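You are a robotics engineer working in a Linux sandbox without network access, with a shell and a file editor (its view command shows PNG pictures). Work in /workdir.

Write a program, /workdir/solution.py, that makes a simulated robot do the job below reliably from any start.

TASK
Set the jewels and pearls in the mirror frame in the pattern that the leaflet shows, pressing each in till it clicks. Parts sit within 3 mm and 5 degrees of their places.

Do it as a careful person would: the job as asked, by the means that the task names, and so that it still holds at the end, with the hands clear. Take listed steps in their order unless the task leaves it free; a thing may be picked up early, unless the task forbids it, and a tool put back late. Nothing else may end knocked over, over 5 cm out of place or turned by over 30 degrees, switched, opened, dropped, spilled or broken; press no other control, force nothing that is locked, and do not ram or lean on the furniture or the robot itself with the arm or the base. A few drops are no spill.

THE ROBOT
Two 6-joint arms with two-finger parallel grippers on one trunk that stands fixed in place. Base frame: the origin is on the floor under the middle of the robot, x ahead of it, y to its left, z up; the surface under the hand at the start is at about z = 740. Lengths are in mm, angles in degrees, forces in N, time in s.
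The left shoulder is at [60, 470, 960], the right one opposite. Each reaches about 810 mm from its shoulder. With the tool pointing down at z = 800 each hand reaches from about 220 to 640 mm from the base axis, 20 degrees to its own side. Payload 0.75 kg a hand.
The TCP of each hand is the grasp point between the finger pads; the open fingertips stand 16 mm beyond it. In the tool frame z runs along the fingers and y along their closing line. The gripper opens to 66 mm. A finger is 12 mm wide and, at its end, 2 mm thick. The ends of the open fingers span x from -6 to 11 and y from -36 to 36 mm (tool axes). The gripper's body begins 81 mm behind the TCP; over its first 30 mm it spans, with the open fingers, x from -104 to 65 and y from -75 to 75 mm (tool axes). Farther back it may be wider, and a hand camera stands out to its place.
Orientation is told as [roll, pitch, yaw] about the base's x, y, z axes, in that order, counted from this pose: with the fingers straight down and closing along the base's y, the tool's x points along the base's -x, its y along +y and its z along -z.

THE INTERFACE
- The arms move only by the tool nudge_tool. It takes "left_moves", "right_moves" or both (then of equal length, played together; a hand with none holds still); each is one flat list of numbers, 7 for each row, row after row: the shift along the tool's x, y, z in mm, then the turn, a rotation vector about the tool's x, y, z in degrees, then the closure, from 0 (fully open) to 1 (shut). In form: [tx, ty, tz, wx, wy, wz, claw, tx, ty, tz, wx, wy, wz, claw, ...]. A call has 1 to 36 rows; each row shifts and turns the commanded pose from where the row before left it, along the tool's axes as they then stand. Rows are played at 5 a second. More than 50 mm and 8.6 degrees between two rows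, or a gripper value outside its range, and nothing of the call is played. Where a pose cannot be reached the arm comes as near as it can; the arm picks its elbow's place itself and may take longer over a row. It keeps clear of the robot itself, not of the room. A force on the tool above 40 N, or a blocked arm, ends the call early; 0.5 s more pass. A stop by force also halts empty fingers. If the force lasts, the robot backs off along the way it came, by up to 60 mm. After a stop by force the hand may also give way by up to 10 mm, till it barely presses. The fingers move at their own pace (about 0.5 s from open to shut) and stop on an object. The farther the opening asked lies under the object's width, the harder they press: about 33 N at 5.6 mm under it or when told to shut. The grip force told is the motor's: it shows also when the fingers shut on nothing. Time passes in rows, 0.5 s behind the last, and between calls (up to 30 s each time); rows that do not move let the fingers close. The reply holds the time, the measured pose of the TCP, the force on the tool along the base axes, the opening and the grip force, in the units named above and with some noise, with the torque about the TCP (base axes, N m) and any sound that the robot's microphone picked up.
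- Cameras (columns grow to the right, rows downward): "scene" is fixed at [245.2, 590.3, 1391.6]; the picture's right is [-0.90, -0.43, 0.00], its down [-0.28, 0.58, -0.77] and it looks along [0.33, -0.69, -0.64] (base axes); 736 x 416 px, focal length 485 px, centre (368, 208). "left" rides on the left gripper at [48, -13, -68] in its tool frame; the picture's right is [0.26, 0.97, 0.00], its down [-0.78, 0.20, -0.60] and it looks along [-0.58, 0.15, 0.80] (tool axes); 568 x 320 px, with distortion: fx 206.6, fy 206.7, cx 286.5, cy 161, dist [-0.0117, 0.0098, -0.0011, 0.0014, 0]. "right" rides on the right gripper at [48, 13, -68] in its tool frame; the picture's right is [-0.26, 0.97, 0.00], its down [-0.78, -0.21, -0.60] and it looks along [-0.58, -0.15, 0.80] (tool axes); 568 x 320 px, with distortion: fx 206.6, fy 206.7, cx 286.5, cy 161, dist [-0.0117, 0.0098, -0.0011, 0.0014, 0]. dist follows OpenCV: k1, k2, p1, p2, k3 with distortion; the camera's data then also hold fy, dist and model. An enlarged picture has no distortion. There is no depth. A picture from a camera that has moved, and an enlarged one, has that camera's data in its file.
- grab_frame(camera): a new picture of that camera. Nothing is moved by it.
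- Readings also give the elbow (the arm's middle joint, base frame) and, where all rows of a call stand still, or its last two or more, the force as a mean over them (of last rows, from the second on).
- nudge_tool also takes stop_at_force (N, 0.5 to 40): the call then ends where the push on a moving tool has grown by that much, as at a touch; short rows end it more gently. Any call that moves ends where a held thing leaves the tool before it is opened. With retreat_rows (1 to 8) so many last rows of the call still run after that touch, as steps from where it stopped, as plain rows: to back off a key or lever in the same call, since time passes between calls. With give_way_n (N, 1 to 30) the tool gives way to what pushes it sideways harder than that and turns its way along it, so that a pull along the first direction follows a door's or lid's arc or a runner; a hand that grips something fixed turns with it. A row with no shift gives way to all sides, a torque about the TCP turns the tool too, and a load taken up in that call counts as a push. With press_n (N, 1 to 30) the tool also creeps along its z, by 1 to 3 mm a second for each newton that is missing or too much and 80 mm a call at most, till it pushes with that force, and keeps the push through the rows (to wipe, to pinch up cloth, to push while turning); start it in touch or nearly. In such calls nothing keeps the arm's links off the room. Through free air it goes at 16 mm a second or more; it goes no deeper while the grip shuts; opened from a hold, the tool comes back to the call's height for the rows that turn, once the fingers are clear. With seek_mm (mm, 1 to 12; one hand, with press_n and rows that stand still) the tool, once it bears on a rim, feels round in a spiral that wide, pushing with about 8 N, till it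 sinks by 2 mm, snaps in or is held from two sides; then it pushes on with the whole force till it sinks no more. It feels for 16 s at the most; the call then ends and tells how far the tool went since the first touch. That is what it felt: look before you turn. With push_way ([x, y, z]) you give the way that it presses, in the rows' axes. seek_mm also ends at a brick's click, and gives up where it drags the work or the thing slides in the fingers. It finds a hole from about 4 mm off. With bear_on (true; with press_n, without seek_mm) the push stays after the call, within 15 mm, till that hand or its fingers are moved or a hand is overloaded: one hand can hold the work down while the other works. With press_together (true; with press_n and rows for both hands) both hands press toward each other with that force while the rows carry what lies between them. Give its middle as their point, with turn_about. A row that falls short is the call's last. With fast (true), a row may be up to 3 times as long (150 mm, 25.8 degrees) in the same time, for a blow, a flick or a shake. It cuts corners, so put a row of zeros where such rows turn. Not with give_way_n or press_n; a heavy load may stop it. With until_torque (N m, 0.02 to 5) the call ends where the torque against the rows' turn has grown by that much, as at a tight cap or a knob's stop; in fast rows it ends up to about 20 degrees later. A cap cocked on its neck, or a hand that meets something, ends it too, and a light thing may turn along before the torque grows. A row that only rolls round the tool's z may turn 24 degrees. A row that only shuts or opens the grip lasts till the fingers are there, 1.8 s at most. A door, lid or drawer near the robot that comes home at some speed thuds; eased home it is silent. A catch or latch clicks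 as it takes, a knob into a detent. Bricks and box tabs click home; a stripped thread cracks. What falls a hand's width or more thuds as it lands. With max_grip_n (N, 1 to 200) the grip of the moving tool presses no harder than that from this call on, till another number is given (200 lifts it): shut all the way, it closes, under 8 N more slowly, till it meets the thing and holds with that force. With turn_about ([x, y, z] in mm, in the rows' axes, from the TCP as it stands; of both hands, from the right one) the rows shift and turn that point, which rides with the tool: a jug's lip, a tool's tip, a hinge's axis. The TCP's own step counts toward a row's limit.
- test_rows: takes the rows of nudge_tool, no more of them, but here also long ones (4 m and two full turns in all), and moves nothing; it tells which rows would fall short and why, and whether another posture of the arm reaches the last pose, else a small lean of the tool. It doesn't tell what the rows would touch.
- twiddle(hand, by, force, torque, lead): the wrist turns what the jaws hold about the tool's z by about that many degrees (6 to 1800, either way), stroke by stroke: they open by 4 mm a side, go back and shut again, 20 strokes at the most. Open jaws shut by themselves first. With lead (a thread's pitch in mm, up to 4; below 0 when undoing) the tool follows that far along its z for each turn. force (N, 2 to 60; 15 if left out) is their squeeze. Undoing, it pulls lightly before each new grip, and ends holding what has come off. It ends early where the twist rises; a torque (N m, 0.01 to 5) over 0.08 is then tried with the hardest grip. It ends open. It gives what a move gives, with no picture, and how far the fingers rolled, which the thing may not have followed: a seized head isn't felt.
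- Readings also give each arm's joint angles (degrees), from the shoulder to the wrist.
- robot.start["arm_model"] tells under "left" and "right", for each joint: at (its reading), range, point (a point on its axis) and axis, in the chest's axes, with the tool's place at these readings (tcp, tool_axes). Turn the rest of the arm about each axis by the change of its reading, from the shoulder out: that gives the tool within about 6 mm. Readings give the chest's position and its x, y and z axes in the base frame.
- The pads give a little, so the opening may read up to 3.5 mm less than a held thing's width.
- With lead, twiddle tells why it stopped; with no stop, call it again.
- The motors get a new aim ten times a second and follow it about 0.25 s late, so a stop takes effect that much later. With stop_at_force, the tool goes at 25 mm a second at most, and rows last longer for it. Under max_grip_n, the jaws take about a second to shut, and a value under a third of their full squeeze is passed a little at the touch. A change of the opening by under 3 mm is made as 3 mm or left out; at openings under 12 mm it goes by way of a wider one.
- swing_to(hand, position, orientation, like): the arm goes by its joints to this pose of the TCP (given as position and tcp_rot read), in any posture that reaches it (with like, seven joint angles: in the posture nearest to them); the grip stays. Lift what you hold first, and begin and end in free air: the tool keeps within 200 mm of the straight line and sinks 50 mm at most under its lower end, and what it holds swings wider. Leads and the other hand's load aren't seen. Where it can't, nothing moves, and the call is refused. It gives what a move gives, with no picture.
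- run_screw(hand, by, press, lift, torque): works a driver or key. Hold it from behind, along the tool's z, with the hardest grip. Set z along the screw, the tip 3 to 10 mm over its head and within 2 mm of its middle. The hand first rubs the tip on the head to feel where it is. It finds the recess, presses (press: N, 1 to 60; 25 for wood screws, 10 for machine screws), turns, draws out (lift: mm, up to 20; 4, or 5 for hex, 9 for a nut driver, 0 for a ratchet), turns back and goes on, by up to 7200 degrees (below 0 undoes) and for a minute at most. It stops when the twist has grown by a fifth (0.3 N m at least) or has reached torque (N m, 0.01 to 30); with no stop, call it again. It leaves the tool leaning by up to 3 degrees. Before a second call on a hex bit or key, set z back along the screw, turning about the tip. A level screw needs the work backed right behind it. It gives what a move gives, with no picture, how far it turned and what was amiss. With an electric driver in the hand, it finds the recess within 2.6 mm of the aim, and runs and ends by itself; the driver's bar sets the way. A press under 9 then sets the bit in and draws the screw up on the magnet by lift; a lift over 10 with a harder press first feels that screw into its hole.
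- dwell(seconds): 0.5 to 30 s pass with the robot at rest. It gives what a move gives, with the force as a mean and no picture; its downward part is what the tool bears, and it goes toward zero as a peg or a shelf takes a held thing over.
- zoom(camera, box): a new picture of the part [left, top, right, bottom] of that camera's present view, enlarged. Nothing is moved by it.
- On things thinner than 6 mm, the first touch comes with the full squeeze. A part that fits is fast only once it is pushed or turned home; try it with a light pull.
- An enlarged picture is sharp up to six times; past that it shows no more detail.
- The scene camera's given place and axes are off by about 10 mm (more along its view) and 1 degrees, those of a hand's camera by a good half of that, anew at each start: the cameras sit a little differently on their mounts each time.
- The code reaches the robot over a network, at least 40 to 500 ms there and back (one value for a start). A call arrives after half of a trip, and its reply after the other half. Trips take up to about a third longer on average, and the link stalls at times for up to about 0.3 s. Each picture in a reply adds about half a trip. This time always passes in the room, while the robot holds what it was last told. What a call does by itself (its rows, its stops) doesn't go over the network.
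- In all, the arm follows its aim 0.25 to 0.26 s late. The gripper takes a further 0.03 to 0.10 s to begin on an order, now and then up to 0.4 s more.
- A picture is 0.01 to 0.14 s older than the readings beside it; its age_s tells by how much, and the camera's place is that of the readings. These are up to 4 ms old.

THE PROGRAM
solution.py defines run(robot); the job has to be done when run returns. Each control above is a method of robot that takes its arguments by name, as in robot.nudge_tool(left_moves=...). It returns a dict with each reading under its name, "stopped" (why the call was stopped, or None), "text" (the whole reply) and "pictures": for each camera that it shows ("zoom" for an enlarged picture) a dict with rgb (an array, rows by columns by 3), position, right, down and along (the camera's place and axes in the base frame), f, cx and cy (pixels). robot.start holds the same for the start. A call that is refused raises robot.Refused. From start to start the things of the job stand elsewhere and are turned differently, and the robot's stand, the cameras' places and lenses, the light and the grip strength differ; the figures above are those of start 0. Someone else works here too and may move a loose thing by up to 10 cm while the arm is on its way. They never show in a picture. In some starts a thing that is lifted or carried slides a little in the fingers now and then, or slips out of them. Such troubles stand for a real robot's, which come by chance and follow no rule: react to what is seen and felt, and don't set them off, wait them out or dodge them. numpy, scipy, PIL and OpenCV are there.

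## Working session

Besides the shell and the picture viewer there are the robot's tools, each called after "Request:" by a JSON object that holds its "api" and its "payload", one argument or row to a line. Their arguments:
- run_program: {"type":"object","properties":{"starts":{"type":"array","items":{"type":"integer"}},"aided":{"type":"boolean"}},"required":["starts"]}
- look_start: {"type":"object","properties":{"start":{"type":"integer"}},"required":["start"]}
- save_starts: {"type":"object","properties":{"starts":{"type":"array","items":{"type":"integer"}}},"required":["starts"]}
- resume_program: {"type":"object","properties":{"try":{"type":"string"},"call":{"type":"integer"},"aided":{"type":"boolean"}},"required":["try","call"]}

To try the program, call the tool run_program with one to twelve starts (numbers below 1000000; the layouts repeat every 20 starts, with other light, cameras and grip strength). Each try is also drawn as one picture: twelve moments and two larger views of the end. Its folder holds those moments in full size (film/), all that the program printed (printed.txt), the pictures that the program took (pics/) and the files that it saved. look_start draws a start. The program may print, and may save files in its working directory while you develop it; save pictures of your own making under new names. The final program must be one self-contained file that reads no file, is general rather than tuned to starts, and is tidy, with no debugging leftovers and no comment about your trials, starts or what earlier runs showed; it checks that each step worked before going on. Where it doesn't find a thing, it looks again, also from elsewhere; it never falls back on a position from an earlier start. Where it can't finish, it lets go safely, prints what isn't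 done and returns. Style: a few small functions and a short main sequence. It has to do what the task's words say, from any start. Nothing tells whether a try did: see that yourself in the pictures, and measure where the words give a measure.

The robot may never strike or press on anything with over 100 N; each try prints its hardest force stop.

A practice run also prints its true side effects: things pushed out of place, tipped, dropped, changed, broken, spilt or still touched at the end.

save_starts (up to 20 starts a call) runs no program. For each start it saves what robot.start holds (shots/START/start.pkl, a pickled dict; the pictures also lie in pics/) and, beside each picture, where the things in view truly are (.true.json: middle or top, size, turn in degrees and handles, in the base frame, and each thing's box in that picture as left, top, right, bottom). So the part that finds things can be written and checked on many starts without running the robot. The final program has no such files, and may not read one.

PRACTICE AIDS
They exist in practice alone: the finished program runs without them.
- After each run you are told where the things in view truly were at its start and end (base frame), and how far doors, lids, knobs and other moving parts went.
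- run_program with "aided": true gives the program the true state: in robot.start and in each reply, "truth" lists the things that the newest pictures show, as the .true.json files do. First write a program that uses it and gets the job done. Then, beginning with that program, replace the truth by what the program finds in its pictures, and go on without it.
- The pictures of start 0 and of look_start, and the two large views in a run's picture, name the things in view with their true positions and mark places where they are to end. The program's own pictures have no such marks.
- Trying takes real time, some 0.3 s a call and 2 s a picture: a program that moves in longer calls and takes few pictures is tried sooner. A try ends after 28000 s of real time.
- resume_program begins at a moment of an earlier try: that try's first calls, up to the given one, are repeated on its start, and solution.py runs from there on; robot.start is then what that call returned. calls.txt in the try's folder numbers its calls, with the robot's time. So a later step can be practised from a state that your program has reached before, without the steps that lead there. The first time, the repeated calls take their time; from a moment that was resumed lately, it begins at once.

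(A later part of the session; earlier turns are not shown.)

View /workdir/tmp/a.png

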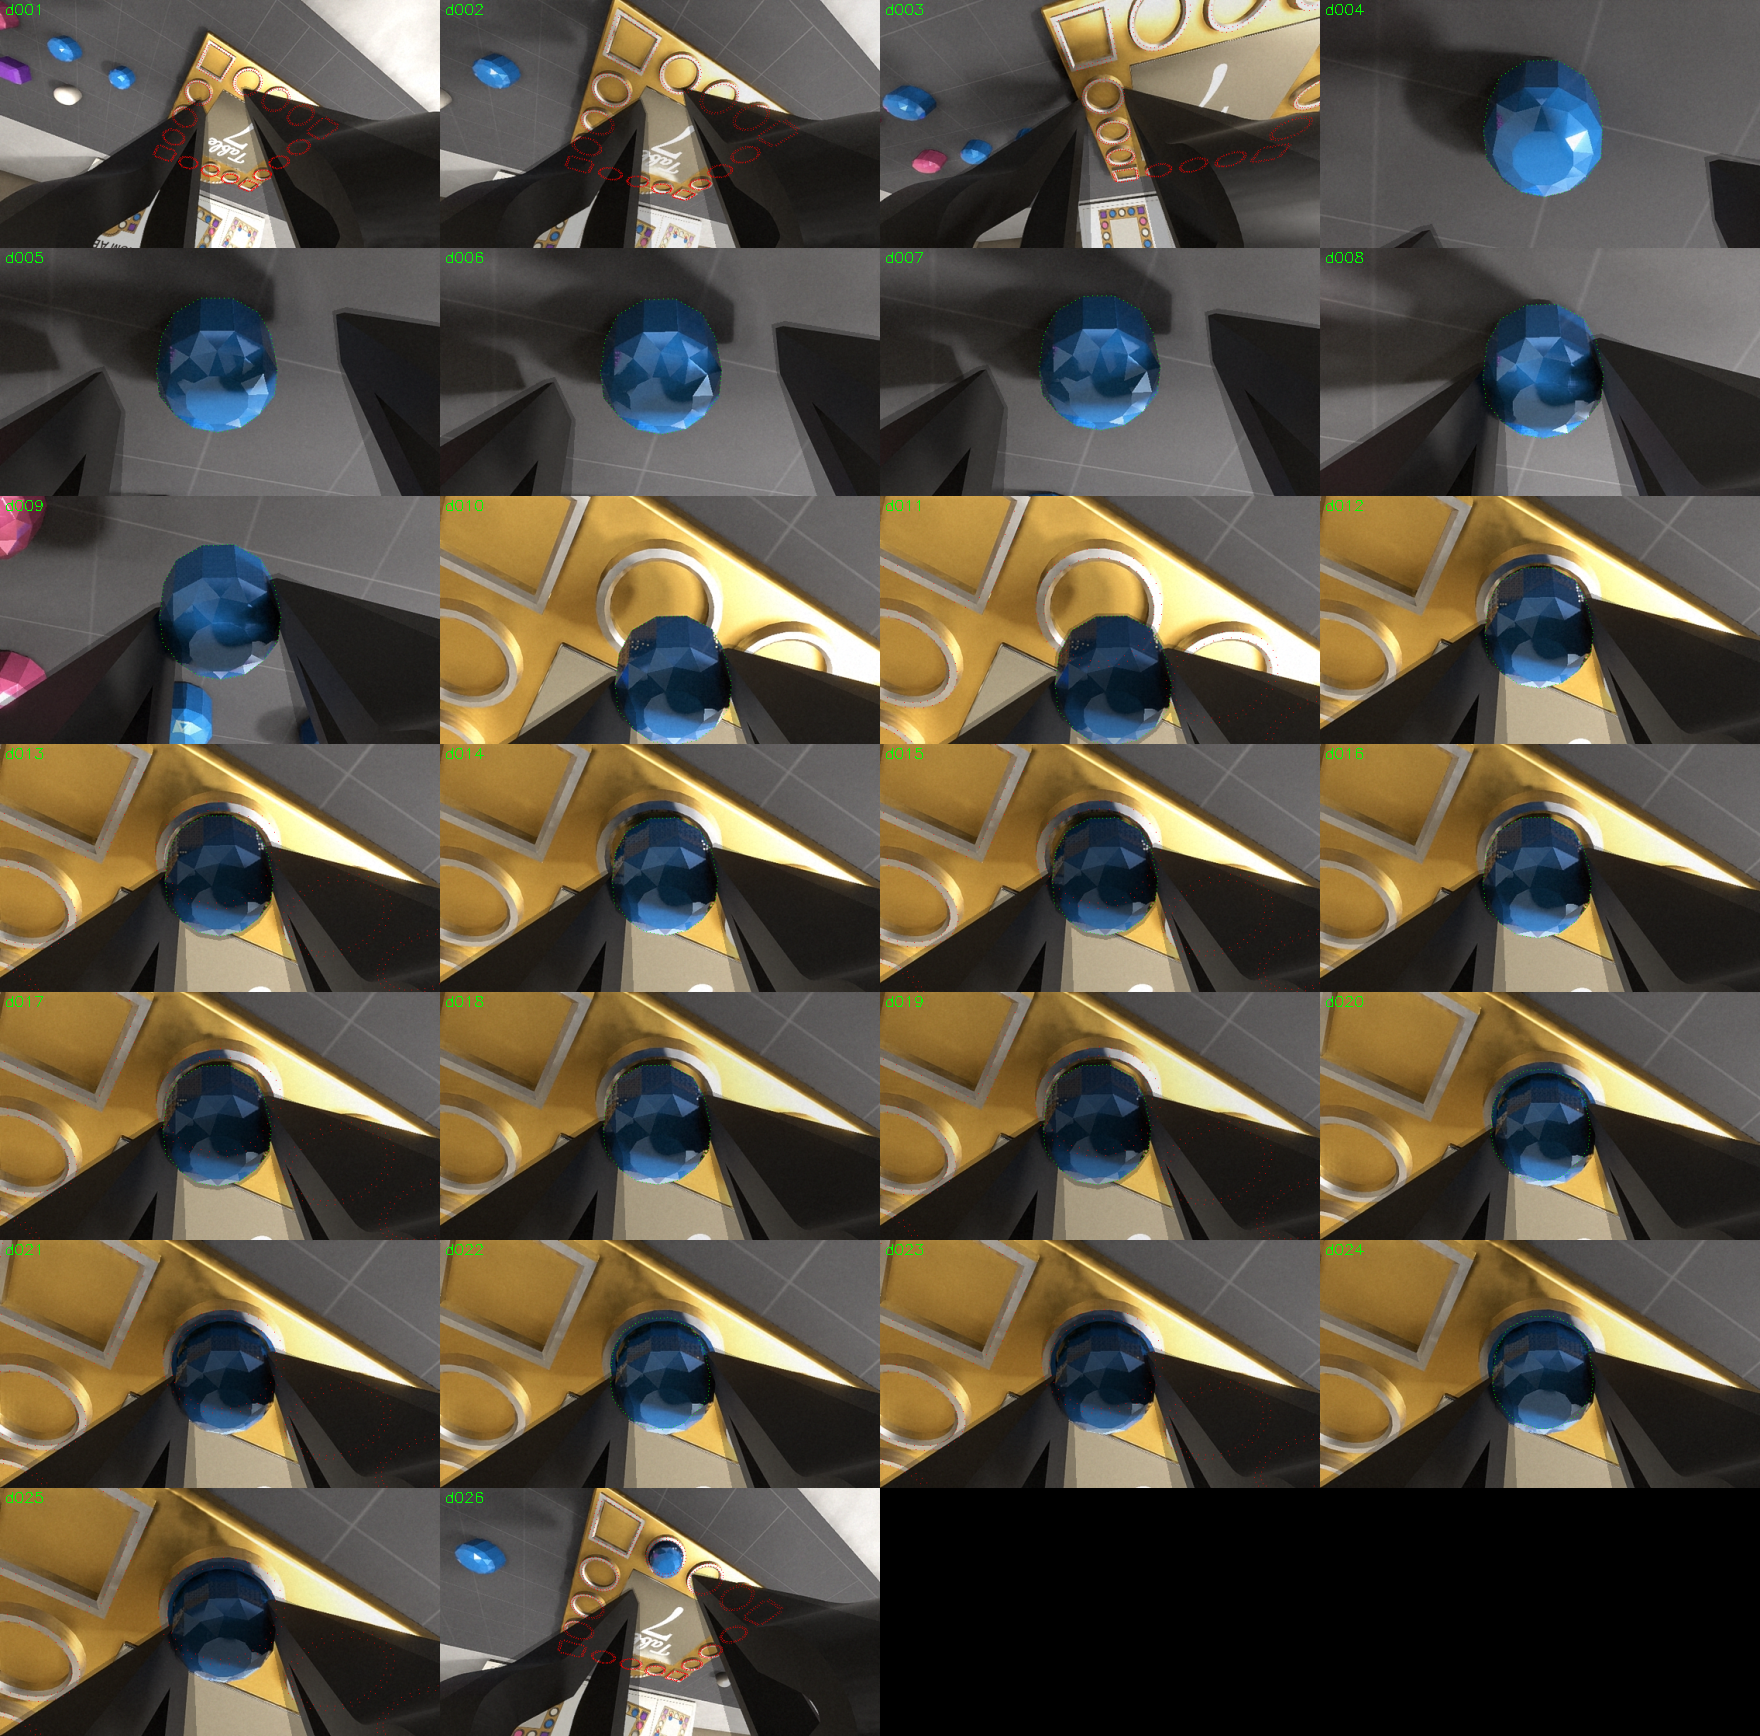

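```bash
cd /workdir; ls dev runs; cat dev/v0.py
```

```text
dev:
base.py
c0.py
e1.py
e2.py
e3.py
e4.py
e5.py
m1.py
m2.py
m3.py
mont.py
t1.py
t2.py
t3.py
t4.py
ut.py
v0.py

runs:
002_start1
003_start0
003_start15
004_start0
005_start0
005_start3
006_start5
007_start0
007_start3
007_start8
008_start0
import cv2
import numpy as np
from scipy.spatial.transform import Rotation
from scipy.ndimage import gaussian_filter1d

PITCH=40.
TIP=np.array([7.5,0,16])
DOWN=np.diag([-1.,1,-1])
SOCKETS=[(i,j) for i in range(-2,3) for j in range(-2,3) if max(abs(i),abs(j))==2]
G=dict(ring=14.65,sq=14.1,half=1.0)

def pose(rotation=np.eye(3),position=(0,0,0)):
    T=np.eye(4);T[:3,:3]=rotation;T[:3,3]=position;return T
def turn(v): return Rotation.from_rotvec(v,degrees=True).as_matrix()
def apply(T,X): return np.asarray(X,float)@T[:3,:3].T+T[:3,3]
inv=np.linalg.inv
def unit(v): return v/np.linalg.norm(v,axis=-1,keepdims=True)
def nudged(T,step,pivot):
    R=turn(step[3:]);return pose(R,pivot-R@pivot+step[:3])@T
def tool_pose(r,side): return pose(Rotation.from_euler('xyz',r[side+'_tcp_rot'],degrees=True).as_matrix()@DOWN,r[side+'_position'])
def camera_pose(p):
    u,_,v=np.linalg.svd(np.array([p['right'],p['down'],p['along']],float).T);return pose(u@v,p['position'])

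class View:
    def __init__(s,p,T=None):
        s.rgb=cv2.GaussianBlur(p['rgb'].astype(np.float32),(0,0),0.8);s.f=p['f'];s.c=np.array([p['cx'],p['cy']])-0.5
        s.T=camera_pose(p) if T is None else T
        s.free=np.ones(s.rgb.shape[:2],np.float32)
    def project(s,X):
        c=apply(inv(s.T),X);return s.c+s.f*c[...,:2]/np.maximum(c[...,2:],1e-3)
    def rays(s,uv):
        d=(np.asarray(uv,float)-s.c)/s.f
        return unit(np.concatenate([d,np.ones_like(d[...,:1])],-1)@s.T[:3,:3].T)
    def sample(s,uv,image=None):
        uv=np.clip(uv,-1e4,1e4).astype(np.float32)
        return cv2.remap(s.rgb if image is None else image,uv[...,0],uv[...,1],cv2.INTER_LINEAR)
    def hide(s,X):
        c=apply(inv(s.T),X)
        if (c[:,2]>5).sum()>2:
            cv2.fillConvexPoly(s.free,cv2.convexHull(np.round(s.project(X[c[:,2]>5])).astype(np.int32)),0)

def finger(sign,opening,margin=0.6):
    return np.array([[2.5+a*(5+0.3*b+margin),sign*(opening/2+y),16+margin-b] for b in range(0,80,6) for a in(-1,1) for y in(-margin,1.3+0.17*b+margin)])

def calibrate(p,mount,opening):
    v=View(p,mount);k=10
    x,y=np.mgrid[30:-10:-1/k,-55:55:1/k]
    uv=v.project(np.stack([x,y,np.full_like(x,16)],-1))
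    g=v.sample(uv).mean(-1);inside=v.sample(uv,v.free)>.99
    bright=np.median(g[inside&(abs(y)<15)]);
    dark=(g<0.55*bright)&inside
    corners=[]
    for sign in(-1,1):
        n,lab,st,_=cv2.connectedComponentsWithStats((dark&(y*sign>12)).astype(np.uint8))
        m=lab==1+np.argmax(st[1:,4])
        score=np.where(m,x-0.5*sign*y,-1e9);i,j=np.unravel_index(score.argmax(),m.shape)
        across=np.abs(np.diff(g[i+10:i+60,j-10:j+11].mean(0)))**2
        along=np.abs(np.diff(g[i-10:i+11,j+sign*8-2:j+sign*8+3].mean(1)))**2
        corners.append([x[i,j]-(along@np.arange(-9.5,10)/along.sum())/k,y[i,j]+(across@np.arange(-9.5,10)/across.sum())/k,16])
    a,b=np.array(corners)-mount[:3,3]
    R=turn([0,0,np.degrees(np.arctan2(b[0]-a[0],b[1]-a[1]))])
    return pose(R@mount[:3,:3],TIP-R@(a+b)/2*opening/np.linalg.norm(b-a))

def rim_points():
    P,N=[],[]
    a=np.radians(np.arange(0,360,10));ring=np.stack([np.cos(a),np.sin(a),0*a],-1)
    for i,j in SOCKETS:
        c=np.array([i,j,0])*PITCH
        if abs(i)==abs(j):
            for n in ring[::9]:
                for t in np.linspace(-11,11,9): P.append(c+G['sq']*n+t*np.cross(n,[0,0,1]));N.append(n)
        else: P+=list(c+G['ring']*ring);N+=list(ring)
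    return np.array(P),np.array(N)

def align(score,t,J,noise,cov,centre,spread,starts):
    info=inv(cov);n=len(centre)
    steps=np.random.default_rng(0).standard_normal((starts,n))@np.linalg.cholesky(cov).T+centre;steps[0]=0
    JJ=(J[:,:,None]*J[:,None]).reshape(len(J),-1);rows=np.arange(len(J));d=t[1]-t[0]
    for s in np.geomspace(spread,d,6):
        kernel=np.exp(-.5*((t[:,None]-t)/s)**2)
        mass=score@kernel;mean=(score*t)@kernel/(mass+1e-9);trust=mass/(mass+0.6)
        trust[:,[0,-1]]=0
        for _ in range(4):
            at=np.clip(np.round((steps@J.T-t[0])/d).astype(int),0,len(t)-1)
            W=trust[rows,at]/(s*s+noise**2)/SHARE
            H=(W@JJ).reshape(-1,n,n)+info
            steps=np.linalg.solve(H,((W*mean[rows,at])@J+info@centre)[...,None])[...,0]
    merit=trust[rows,at].sum(1)-((steps-centre)@info*(steps-centre)).sum(1)*0.5
    k=merit.argmax()
    return steps[k],trust[rows,at[k]],mean[rows,at[k]]-J@steps[k],H[k]-info
SHARE=3.

def rim_scores(v,F,reach,d=0.2):
    P,N=rim_points();P=apply(F,P);N=N@F[:3,:3].T
    tangent=np.cross(N,F[:3,2]);m=unit(np.cross(P-v.T[:3,3],tangent))
    uv=v.project(P);e=unit(v.project(P+.1*tangent)-uv+1e-9);dn=(v.project(P+.1*N)-uv)*10
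    res=np.abs(dn[:,0]*e[:,1]-dn[:,1]*e[:,0])
    keep=(res>0.7)&(v.sample(uv[None],v.free)[0]>.99)
    P,N,m,res,tangent=P[keep],N[keep],m[keep],res[keep],tangent[keep]
    t=np.arange(-reach-2,reach+2+d/2,d)
    X=P[:,None]+t[:,None]*N[:,None]
    rgb=np.mean([v.sample(v.project(X+o*tangent[:,None])) for o in(-.5,0,.5)],0)
    free=v.sample(v.project(X),v.free)>.99
    lg=np.log(gaussian_filter1d(rgb,.7,axis=1)+15)
    gold=lg[...,0]-lg[...,2]
    dg=np.gradient(gold,d,axis=1);dl=np.gradient(lg[...,1],d,axis=1)
    k=int(round(G['half']/d));sh=lambda a,n:np.roll(a,-n,1)
    blur=np.hypot(.5,1.5/res)[:,None]
    def sat(a): a=(a*blur/.12)**2;return a/(1+a)
    outer=np.hypot(np.maximum(dg,0)*2,dl*.5);inner=np.hypot(np.maximum(-dg,0)*2,dl*.7)
    def peak(a):
        from scipy.ndimage import maximum_filter1d
        return sat(a)*(a/(maximum_filter1d(a,7,axis=1)+1e-6))**3
    silver=np.clip((np.maximum(sh(gold,2*k),sh(gold,-2*k))-gold+.05)/.25,0,1)
    so,si=sh(peak(outer),k),sh(peak(inner),-k)
    score=silver*(.25*so+.15*si+.6*so*si)*(sh(free,2*k)&sh(free,-2*k)&free)
    ok=abs(t)<=reach
    return P,m/(m*N).sum(1)[:,None],res,t[ok],score[:,ok]

def track_frame(v,F,pivot,cov):
    total=np.zeros(6);F0=F
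    for k,(spread,starts) in enumerate(((1.2,300),(0.8,1),(0.4,1))):
        reach=2.5 if k else float(np.clip(2+3*np.sqrt(np.diag(cov)[:3].max()),5,16))
        P,m,res,t,score=rim_scores(v,F,reach)
        J=np.hstack([m,np.radians(np.cross(P-pivot-total[:3],m))])
        step,trust,err,H=align(score,t,J,0.4/res,cov,-total,spread,starts)
        total=total+step;F=nudged(F0,total,pivot)
    return F,dict(n=len(P),support=trust.mean(),rms=np.sqrt((trust*err**2).sum()/trust.sum()),sd=np.sqrt(np.diag(inv(H+inv(cov)))),P=P,trust=trust,err=err,H=H)

def difference(A,B,point):
    """step that takes B to A at tool point"""
    return np.r_[apply(A,point)-apply(B,point),Rotation.from_matrix(A[:3,:3]@B[:3,:3].T).as_rotvec(degrees=True)]
class Err:
    def __init__(s,model,chest):
        use=[0,1,3,4,5,6];s.use=use
        s.at=np.array(model['at'])[use];s.point=np.array(model['point'])[use]+chest;s.axis=unit(np.array(model['axis'])[use])
        s.x=np.zeros(15);s.P=np.diag(np.square([.7,.7,.7,2.5,2.5,2.5, .5,.5,.5, 2,2,2, .6,.6,.6]))
    def chain(s,q):
        T=np.eye(4);pts,ax=[],[]
        for p,a,d in zip(s.point,s.axis,q-s.at):
            pts.append(apply(T,p));ax.append(T[:3,:3]@a);T=T@nudged(np.eye(4),np.r_[0,0,0,a*d],p)
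        return T,np.array(pts),np.array(ax)
    def predict(s,q,read):
        q=np.array(q)[s.use];T,pts,ax=s.chain(q);tip=apply(read,TIP)
        J=np.hstack([np.radians(np.cross(ax,tip-pts)),ax]).T
        lever=np.array([J[2,1]/10,J[2,2]/6,J[2,4]/2])
        B=np.zeros((6,9));B[:,:6]=np.eye(6);B[[1,2,4],[6,7,8]]=lever
        true=s.chain(q+B@s.x[:9])[0]@inv(T)@read
        true=nudged(true,np.r_[s.x[9:12],true[:3,:3]@s.x[12:]],apply(true,TIP))
        H=np.zeros((6,15));H[:,:9]=J@B;H[:3,9:12]=np.eye(3);H[3:,12:]=true[:3,:3]
        play=J@np.diag(np.square([.1,.1,.1,.3,.3,.3]))@J.T+np.diag(np.square([.4,.4,.4,.2,.2,.2]))
        return true,H,play
    def learn(s,H,innov,R):
        K=s.P@H.T@inv(H@s.P@H.T+R);s.x=s.x+K@innov;s.P=s.P-K@H@s.P

from scipy.ndimage import maximum_filter1d
SH=dict(round=[12.1,12.1,9.5,16.6,5.7,19],square=[11.5,12.5,9.3,16.2,6,19,1.7],pearl=[12,11.7,21,1.65])
CHROMA=dict(pink=(0.8,0.35),purple=(0.65,0.9),blue=(-1.0,0.4))
def ring(r,z,n,phase=0):
    a=np.radians(phase+np.arange(n)*360/n);return np.stack([r*np.cos(a),r*np.sin(a),np.full(n,z)],-1)
def shape(kind):
    if kind=='purple':
        w,h,w1,h1,w2,h2,c=SH['square']
        return np.array([[sx*a*k/w,sy*b*k/w,z] for k,z in((w,0),(w,h),(w1,h1),(w2,h2)) for a,b in((w,w-c),(w-c,w)) for sx in(-1,1) for sy in(-1,1)])
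    if kind=='pearl':
        r,h,top,e=SH['pearl']
        return np.vstack([ring(r,0,36)]+[ring(r*np.cos(a)**(2/e),h+(top-h)*np.sin(a)**(2/e),36) for a in np.radians(np.arange(0,90,9))])
    r,h,r1,h1,r2,h2=SH['round']
    return np.vstack([ring(r,0,12),ring(r,h,12),ring(r1,h1,12,15),ring(r2,h2,12)])
def likeness(rgb,kind):
    lg=np.log(rgb+12);c=lg[...,[0,2]]-lg[...,1:2];d=np.array(CHROMA[kind]);n=np.linalg.norm(d)
    along=c@d/n;across=np.abs(c@[d[1],-d[0]])/n
    return np.clip((along-1.3*across-0.05)/0.2,0,1)
def outline(v,X):
    hull=X[cv2.convexHull(v.project(X).astype(np.float32),returnPoints=False)[:,0]]
    hull=np.vstack([hull,hull[:1]]);uv=v.project(hull)
    run=np.r_[0,np.cumsum(np.linalg.norm(np.diff(uv,axis=0),axis=1))];at=(np.arange(90)+.5)/90*run[-1]
    P=np.stack([np.interp(at,run,hull[:,k]) for k in range(3)],-1)
    e=np.diff(hull,axis=0)[np.searchsorted(run,at)-1]
    m=unit(np.cross(P-v.T[:3,3],e));m*=np.sign((m*(P-X.mean(0))).sum(1))[:,None]
    return P,m
def outline_scores(v,kind,T,reach,d=0.1):
    P,m=outline(v,apply(T,shape(kind)));t=np.arange(-reach-1,reach+1+d/2,d)
    px=np.linalg.norm(P.mean(0)-v.T[:3,3])/v.f
    X=P[:,None]+t[:,None]*m[:,None];e=unit(np.cross(m,P-v.T[:3,3]))[:,None]
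    rgb=gaussian_filter1d(np.mean([v.sample(v.project(X+o*e)) for o in(-.3,0,.3)],0),1,axis=1)
    free=v.sample(v.project(X),v.free)>.99
    k=int(np.clip(np.hypot(.25,2.5*px)/d,3,10));sh=lambda a,n:np.roll(a,-n,1)
    slope=np.gradient(np.log(rgb+15),d,axis=1)*k*d
    g=np.linalg.norm(slope-np.median([sh(slope,-k),sh(slope,k),0*slope],axis=0),axis=-1)
    edge=g*g/(g*g+.06**2)*(g/(maximum_filter1d(g,2*k+1,axis=1)+1e-6))**6
    if kind=='pearl':
        lum=np.log(rgb.mean(-1)+12);gold=np.log(rgb[...,0]+12)-np.log(rgb[...,2]+12)
        gate=np.clip(.4+np.maximum(sh(lum,-2*k)-sh(lum,k),sh(gold,k)-sh(gold,-k))*3,.3,1)
        gate=gate*(.15+.85/(1+(np.linalg.norm(sh(slope,k+1),axis=-1)/.06)**2))
    else:
        like=likeness(rgb,kind);gate=(.1+.9*sh(like,-k))*(1-.9*sh(like,k+2))
    ok=abs(t)<=reach
    return P,m,px,t[ok],(edge*gate*sh(free,k)*sh(free,-k))[:,ok],free[:,len(t)//2]
def fit_jewel(v,kind,T0,cov,reach=4.,starts=40):
    total=np.zeros(6);T=T0;pivot=apply(T0,[0,0,9])
    for r,spread,n in((reach,reach/3,starts),(1.5,.5,1),(1,.25,1),(1,.15,1)):
        P,m,px,t,score,free=outline_scores(v,kind,T,r)
        J=np.hstack([m,np.radians(np.cross(P-pivot-total[:3],m))])
        step,trust,err,H=align(score,t,J,np.full(len(P),.3*px),cov,-total,spread,n)
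        total=total+step;T=nudged(T0,total,pivot)
    return T,dict(support=trust.sum()/max(free.sum(),1),merit=trust.sum(),P=P,m=m,trust=trust,err=err,J=J,H=H,rms=np.sqrt((trust*err**2).sum()/(trust.sum()+1e-9)))
def drawj(v,kind,T,info=None,size=360):
    P,m=outline(v,apply(T,shape(kind)));uv=v.project(P);c=(uv.max(0)+uv.min(0))/2;k=size/np.ptp(uv,axis=0).max()/1.3
    im=cv2.warpAffine(v.raw,np.array([[k,0,size/2-c[0]*k],[0,k,size/2-c[1]*k]]),(size,size),flags=cv2.INTER_CUBIC)
    im=((im/255.)**.7*255).astype(np.uint8)
    for i,u in enumerate((uv-c)*k+size/2): cv2.circle(im,tuple(int(a) for a in np.round(u)),1,(0,255,0) if info is None or info['trust'][i]>.35 else (255,0,0),-1)
    return im
```

```bash
cd /workdir; cat dev/c0.py; cat dev/e5.py; cat dev/ut.py; cat dev/mont.py
```

```text
import pickle,time
np.set_printoptions(precision=1,suppress=True,linewidth=200)
LOG=[];OUT=open("out.txt","w")
def log(*a): OUT.write(" ".join(('%.2f'%x if isinstance(x,float) else str(x)) for x in a)+"\n");OUT.flush()
def save(): pickle.dump(LOG,open('log.pkl','wb'))
def ori(az,tilt): return Rotation.from_euler('xyz',[0,-tilt,az],degrees=True).as_matrix()@DOWN
def at_tip(R,tip): return pose(R,np.asarray(tip,float)-R@TIP)
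def lifted(T,dz): return pose(T[:3,:3],T[:3,3]+[0,0,dz])
NP=[0]
def dump(im): NP[0]+=1;cv2.imwrite('d%03d.png'%NP[0],np.ascontiguousarray(im[...,::-1]));return 'd%03d'%NP[0]
def drawf(v,F,jew=()):
    im=(v.raw*(0.75+0.25*v.free[...,None])).astype(np.uint8)
    P,N=rim_points();pts=[(u,(255,0,0)) for o in(-1,1) for u in v.project(apply(F,P+o*N*G['half']))] if F is not None else []
    for k,T in jew: pts+=[(u,(0,255,0)) for u in v.project(outline(v,apply(T,shape(k)))[0])]
    for u,c in pts:
        u=np.round(u).astype(int)
        if 0<=u[0]<im.shape[1] and 0<=u[1]<im.shape[0]: im[u[1],u[0]]=c
    return im
class Arm:
    def __init__(s,robot,side):
        s.robot=robot;s.side=side;s.claw=0.;s.take(robot.start);s.cmd=s.read.copy()
        s.e=Err(robot.start['arm_model'][side],np.array(robot.start['chest position']));s.shoulder=s.e.point[1]
        s.cam=robot.start['pictures'][side];s.mount=inv(s.read)@camera_pose(s.cam);s.nominal=s.mount.copy()
    def take(s,r):
        s.r=r;s.read=tool_pose(r,s.side);s.q=r[s.side+'_joint angles'];s.F=np.array(r[s.side+'_force']);s.w=r[s.side+'_grip_width']
    def true(s): return s.e.predict(s.q,s.read)[0]
    def rows(s,goal,step):
        d=difference(goal,s.cmd,[0,0,0]);n=int(max(1,np.ceil(np.linalg.norm(d[:3])/step),np.ceil(np.linalg.norm(d[3:])/7)));out=[]
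        for k in range(n):
            R=s.cmd[:3,:3];out+=[*(R.T@d[:3]/n),*(R.T@d[3:]/n),s.claw];s.cmd=nudged(s.cmd,d/n,s.cmd[:3,3])
        return out
    def play(s,path,hold=0,tag='',**kw):
        rows=[x for g,st in path for x in s.rows(g,st)]+[0,0,0,0,0,0,s.claw]*hold
        r=s.robot.nudge_tool(**{s.side+'_moves':[float(x) for x in rows]},**kw);s.take(r)
        extra=[l for l in r['text'].split('\n') if not l.startswith(('left_','right_','time','chest','left joints','right joints'))]
        LOG.append(dict(side=s.side,cmd=s.cmd,r=r,tag=tag))
        log(tag,s.side[0],'t',r['time'],'tip',apply(s.true(),TIP),'lag',difference(s.read,s.cmd,TIP),'F',s.F,'w',s.w,r[s.side+'_gripper_force'],*extra)
        return r
    def goal(s,T,seen=None):
        return nudged(s.cmd,difference(T,s.true() if seen is None else seen,TIP),apply(s.cmd,TIP))
    def go(s,T,step=35,tag='go',hold=0): return s.play([(s.goal(T),step)],tag=tag,hold=hold)
    def settle(s,T,seen=None,tag='settle'):
        g=s.goal(T,seen);out=unit((g[:3,3]-s.shoulder)*[1,1,0]);side=np.cross([0,0,1],out)
        a=nudged(g,np.r_[-5*out+4*side+[0,0,22],g[:3,:3]@[1,0,1]],apply(g,TIP))
        return s.play([(a,25),(lifted(g,8),8),(g,4)],hold=1,tag=tag)
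    def grip(s,w,tag='grip',**kw):
        s.claw=float(np.clip(1-w/66,0,1));return s.play([],hold=2,tag=tag,**kw)
    def look(s,X=None,r=None,tag=''):
        true=s.true();box=[0,0,568,320]
        if X is not None:
            c=apply(inv(true@s.mount),X);uv=np.array([s.cam['cx'],s.cam['cy']])+s.cam['f']*c[:2]/c[2];h=min(160,max(27,s.cam['f']*r/c[2]));hw=np.array([h*568/320,h]);uv=np.clip(uv,hw,[568,320]-hw)
            box=[int(round(a)) for a in(*(uv-hw),*(uv+hw))]
        p=s.robot.zoom(camera=s.side,box=box)['pictures']['zoom']
        v=View(p,true@s.mount);v.raw=p['rgb'];v.p=p;v.tool=true
        LOG.append(dict(side=s.side,p=p,last=s.r,tag=tag,T=v.T,tool=true,mount=s.mount))
        for sg in(-1,1):v.hide(apply(true,finger(sg,s.w)))
        return v
    def calibrate(s):
        v=s.look(apply(s.true(),[2,0,16]),30,'fing');s.mount=calibrate(v.p,s.nominal,s.w);log('mount',s.mount[:3,3])
    def see_frame(s,F0,v,learn=True,sd=None):
        true,H,play=s.e.predict(s.q,s.read);cov=(H@s.e.P@H.T+play)*2
        if sd is not None:cov=cov+np.diag(np.square(sd))
        F,info=track_frame(v,F0,apply(true,TIP),cov);seen=F0@inv(F)@v.tool;inn=difference(seen,true,TIP)
        if learn and info['support']>.33:s.e.learn(H,inn,play+inv(info['H']+1e-3*np.eye(6)))
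        log('   frame',inn,info['n'],float(info['support']),info['sd']);return F
    def stance(s,X,az=None,reach=575):
        d=np.array(X,float)-s.shoulder
        if az is None: az=np.degrees(np.arctan2(d[1],d[0]))
        for t in range(0,46):
            if np.linalg.norm(d-ori(az,t)@(TIP+[0,0,200]))<reach:break
        return az,t
def grasp_pose(J,az,tilt,h):
    R=ori(az,tilt);k=5-3.5*min(1,tilt/20);fw=np.array([np.cos(np.radians(az)),np.sin(np.radians(az)),0])
    return at_tip(R,J[:3,3]+[0,0,h]-fw*k*np.cos(np.radians(tilt)))
def see_jewel(a,kind,J,sd=(3,3,3,.7,.7,2),reach=6,v=None,yaws=(0,)):
    if v is None:v=a.look(apply(J,[0,0,9]),25,'jewel '+kind)
    J2,info=max((fit_jewel(v,kind,J@pose(turn([0,0,y])),np.diag(np.square(sd)),reach,100) for y in yaws),key=lambda x:x[1]['merit'])
    log('   jewel',J2[:3,3],difference(J2,J,[0,0,0]),float(info['support']),'in hand',apply(inv(v.tool),J2[:3,3]),dump(drawf(v,None,[(kind,J2)])));return J2,v
def pick(a,kind,J,az,tilt,h):
    a.claw=1-46/66
    a.go(lifted(grasp_pose(J,az,tilt,h),50));a.settle(lifted(grasp_pose(J,az,tilt,h),20))
    J,v=see_jewel(a,kind,J)
    for dz in(6,0,0):
        a.settle(lifted(grasp_pose(J,az,tilt,h),dz));J,v=see_jewel(a,kind,J,sd=(2,2,2,.7,.7,2),reach=4)
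        err=difference(grasp_pose(J,az,tilt,h),v.tool,TIP);log('   err',err)
        if dz==0 and np.abs(err[:3]).max()<.7:break
    a.grip(0);J,v=see_jewel(a,kind,J,sd=(2,2,2,2,2,5),reach=4,yaws=(0,10,-10) if kind in('pink','blue') else (0,))
    held=inv(v.tool)@J
    a.play([(lifted(a.cmd,45),12)],tag='lift');J,v=see_jewel(a,kind,a.true()@held,sd=(1,1,1,2,2,3),reach=3)
    return inv(v.tool)@J
def aim(a,kind,held,F0,ij,az,tilt,tol=.5,hover=2.5):
    S=apply(F0,[ij[0]*40,ij[1]*40,0]);R=ori(az,tilt)
    def target(dz): return pose(R,S+[0,0,dz]-R@held[:3,3])
    a.go(target(40));a.settle(target(14))
    for dz in(hover,hover,hover,hover,None):
        v=a.look(tag='wide');v.hide(apply(v.tool@held,shape(kind)*1.05));F=a.see_frame(F0,v)
        v2=a.look(S+[0,0,4],30,'near');J,_=see_jewel(a,kind,v2.tool@held,sd=(.7,.7,.7,1,1,2),reach=2,v=v2);held=inv(v2.tool)@J
        v2.hide(apply(J,shape(kind)*1.05));F=v2.tool@inv(v.tool)@F
        F,info=track_frame(v2,F,S,np.diag(np.square([.7,.7,.7,.3,.3,.3])));seen=F0@inv(F)@v2.tool
        err=(seen@held)[:3,3]-S;log('   foot off',err,'axis',np.degrees((seen@held)[:2,2]),float(info['support']),dump(drawf(v2,F,[(kind,J)])))
        if dz is None or (np.linalg.norm(err[:2])<tol and err[2]<hover+1.5):break
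        a.settle(target(dz),F0@inv(F)@v2.tool@inv(v2.tool)@v2.tool if 0 else seen)
    return held
def run(robot):
  try:
    L=Arm(robot,'left');a=Arm(robot,'right');F0=pose(position=(555,-10,763))
    L.go(at_tip(ori(-40,0),[270,330,900]))
    a.go(at_tip(ori(40,0),[265,-330,815]),hold=2);a.calibrate();a.grip(24)
    a.go(at_tip(ori(40,0),[400,-200,860]))
    for X,az in(((460,-90,850),40),((480,-70,800),45),((500,-90,800),0)):
        a.go(at_tip(ori(*a.stance(X,az)),X),hold=1);v=a.look();dump(drawf(v,a.see_frame(F0,v)))
    az,tilt=a.stance((475,-50,770));log(az,tilt)
    held=pick(a,'blue',pose(position=(485,-235,749)),a.stance((485,-235,760))[0],tilt,7.)
    held=aim(a,'blue',held,F0,(-2,-1),az,tilt)
    for k in range(14):
        r=a.play([(lifted(a.cmd,-3),3)],tag='down')
        if k in(2,5,13):
            v=a.look(apply(a.true(),TIP),30);J,_=see_jewel(a,'blue',v.tool@held,sd=(2,2,2,3,3,2),reach=3,v=v);v.hide(apply(J,shape('blue')*1.05));F=a.see_frame(F0,v,False,(3,3,3,1,1,1));log('  in frame',apply(inv(F),J[:3,3]));dump(drawf(v,F))
        if 'click' in r['text']:break
    a.grip(34)
    a.play([(lifted(a.cmd,70),15)],tag='up');v=a.look();dump(drawf(v,a.see_frame(F0,v,False,(3,3,0,0,0,2))))
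    robot.grab_frame(camera='scene')
  finally: save()
import numpy as np,cv2,json,glob,pickle
from scipy.spatial.transform import Rotation as Rot
np.set_printoptions(precision=2,suppress=True,linewidth=200)
def load(f):
    p=json.load(open(f[:-4]+'.json'));p={k:(np.array(v) if isinstance(v,list) else v) for k,v in p.items()};p['rgb']=cv2.imread(f)[...,::-1].copy();return p
def proj(p,X):
    d=np.asarray(X,float)-p['position']
    return np.stack([p['cx']+p['f']*(d@p['right'])/(d@p['along']),p['cy']+p['f']*(d@p['down'])/(d@p['along'])],-1)
def rectify(p,c,half,z,s):
    n=int(2*half*s);v,u=np.mgrid[:n,:n]
    X=np.stack([c[0]+half-v/s,c[1]+half-u/s,np.full(u.shape,z)],-1);m=proj(p,X).astype(np.float32)
    return cv2.remap(p['rgb'],m[...,0],m[...,1],cv2.INTER_CUBIC)
def show(f,im): cv2.imwrite(f,np.ascontiguousarray(im[...,::-1]))
import sys,numpy as np,cv2
# usage: mont.py out cols width files...
out,cols,w=sys.argv[1],int(sys.argv[2]),int(sys.argv[3]);ims=[]
for f in sys.argv[4:]:
    im=cv2.imread(f);h=int(round(w*320/568));im=cv2.resize(im,(w,h),interpolation=cv2.INTER_AREA if im.shape[1]>w else cv2.INTER_CUBIC)
    cv2.putText(im,f.split('/')[-1][:-4],(4,14),0,.5,(0,255,0),1);ims.append(im)
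while len(ims)%cols:ims.append(ims[0]*0)
cv2.imwrite(out,np.vstack([np.hstack(ims[i:i+cols]) for i in range(0,len(ims),cols)]))
```

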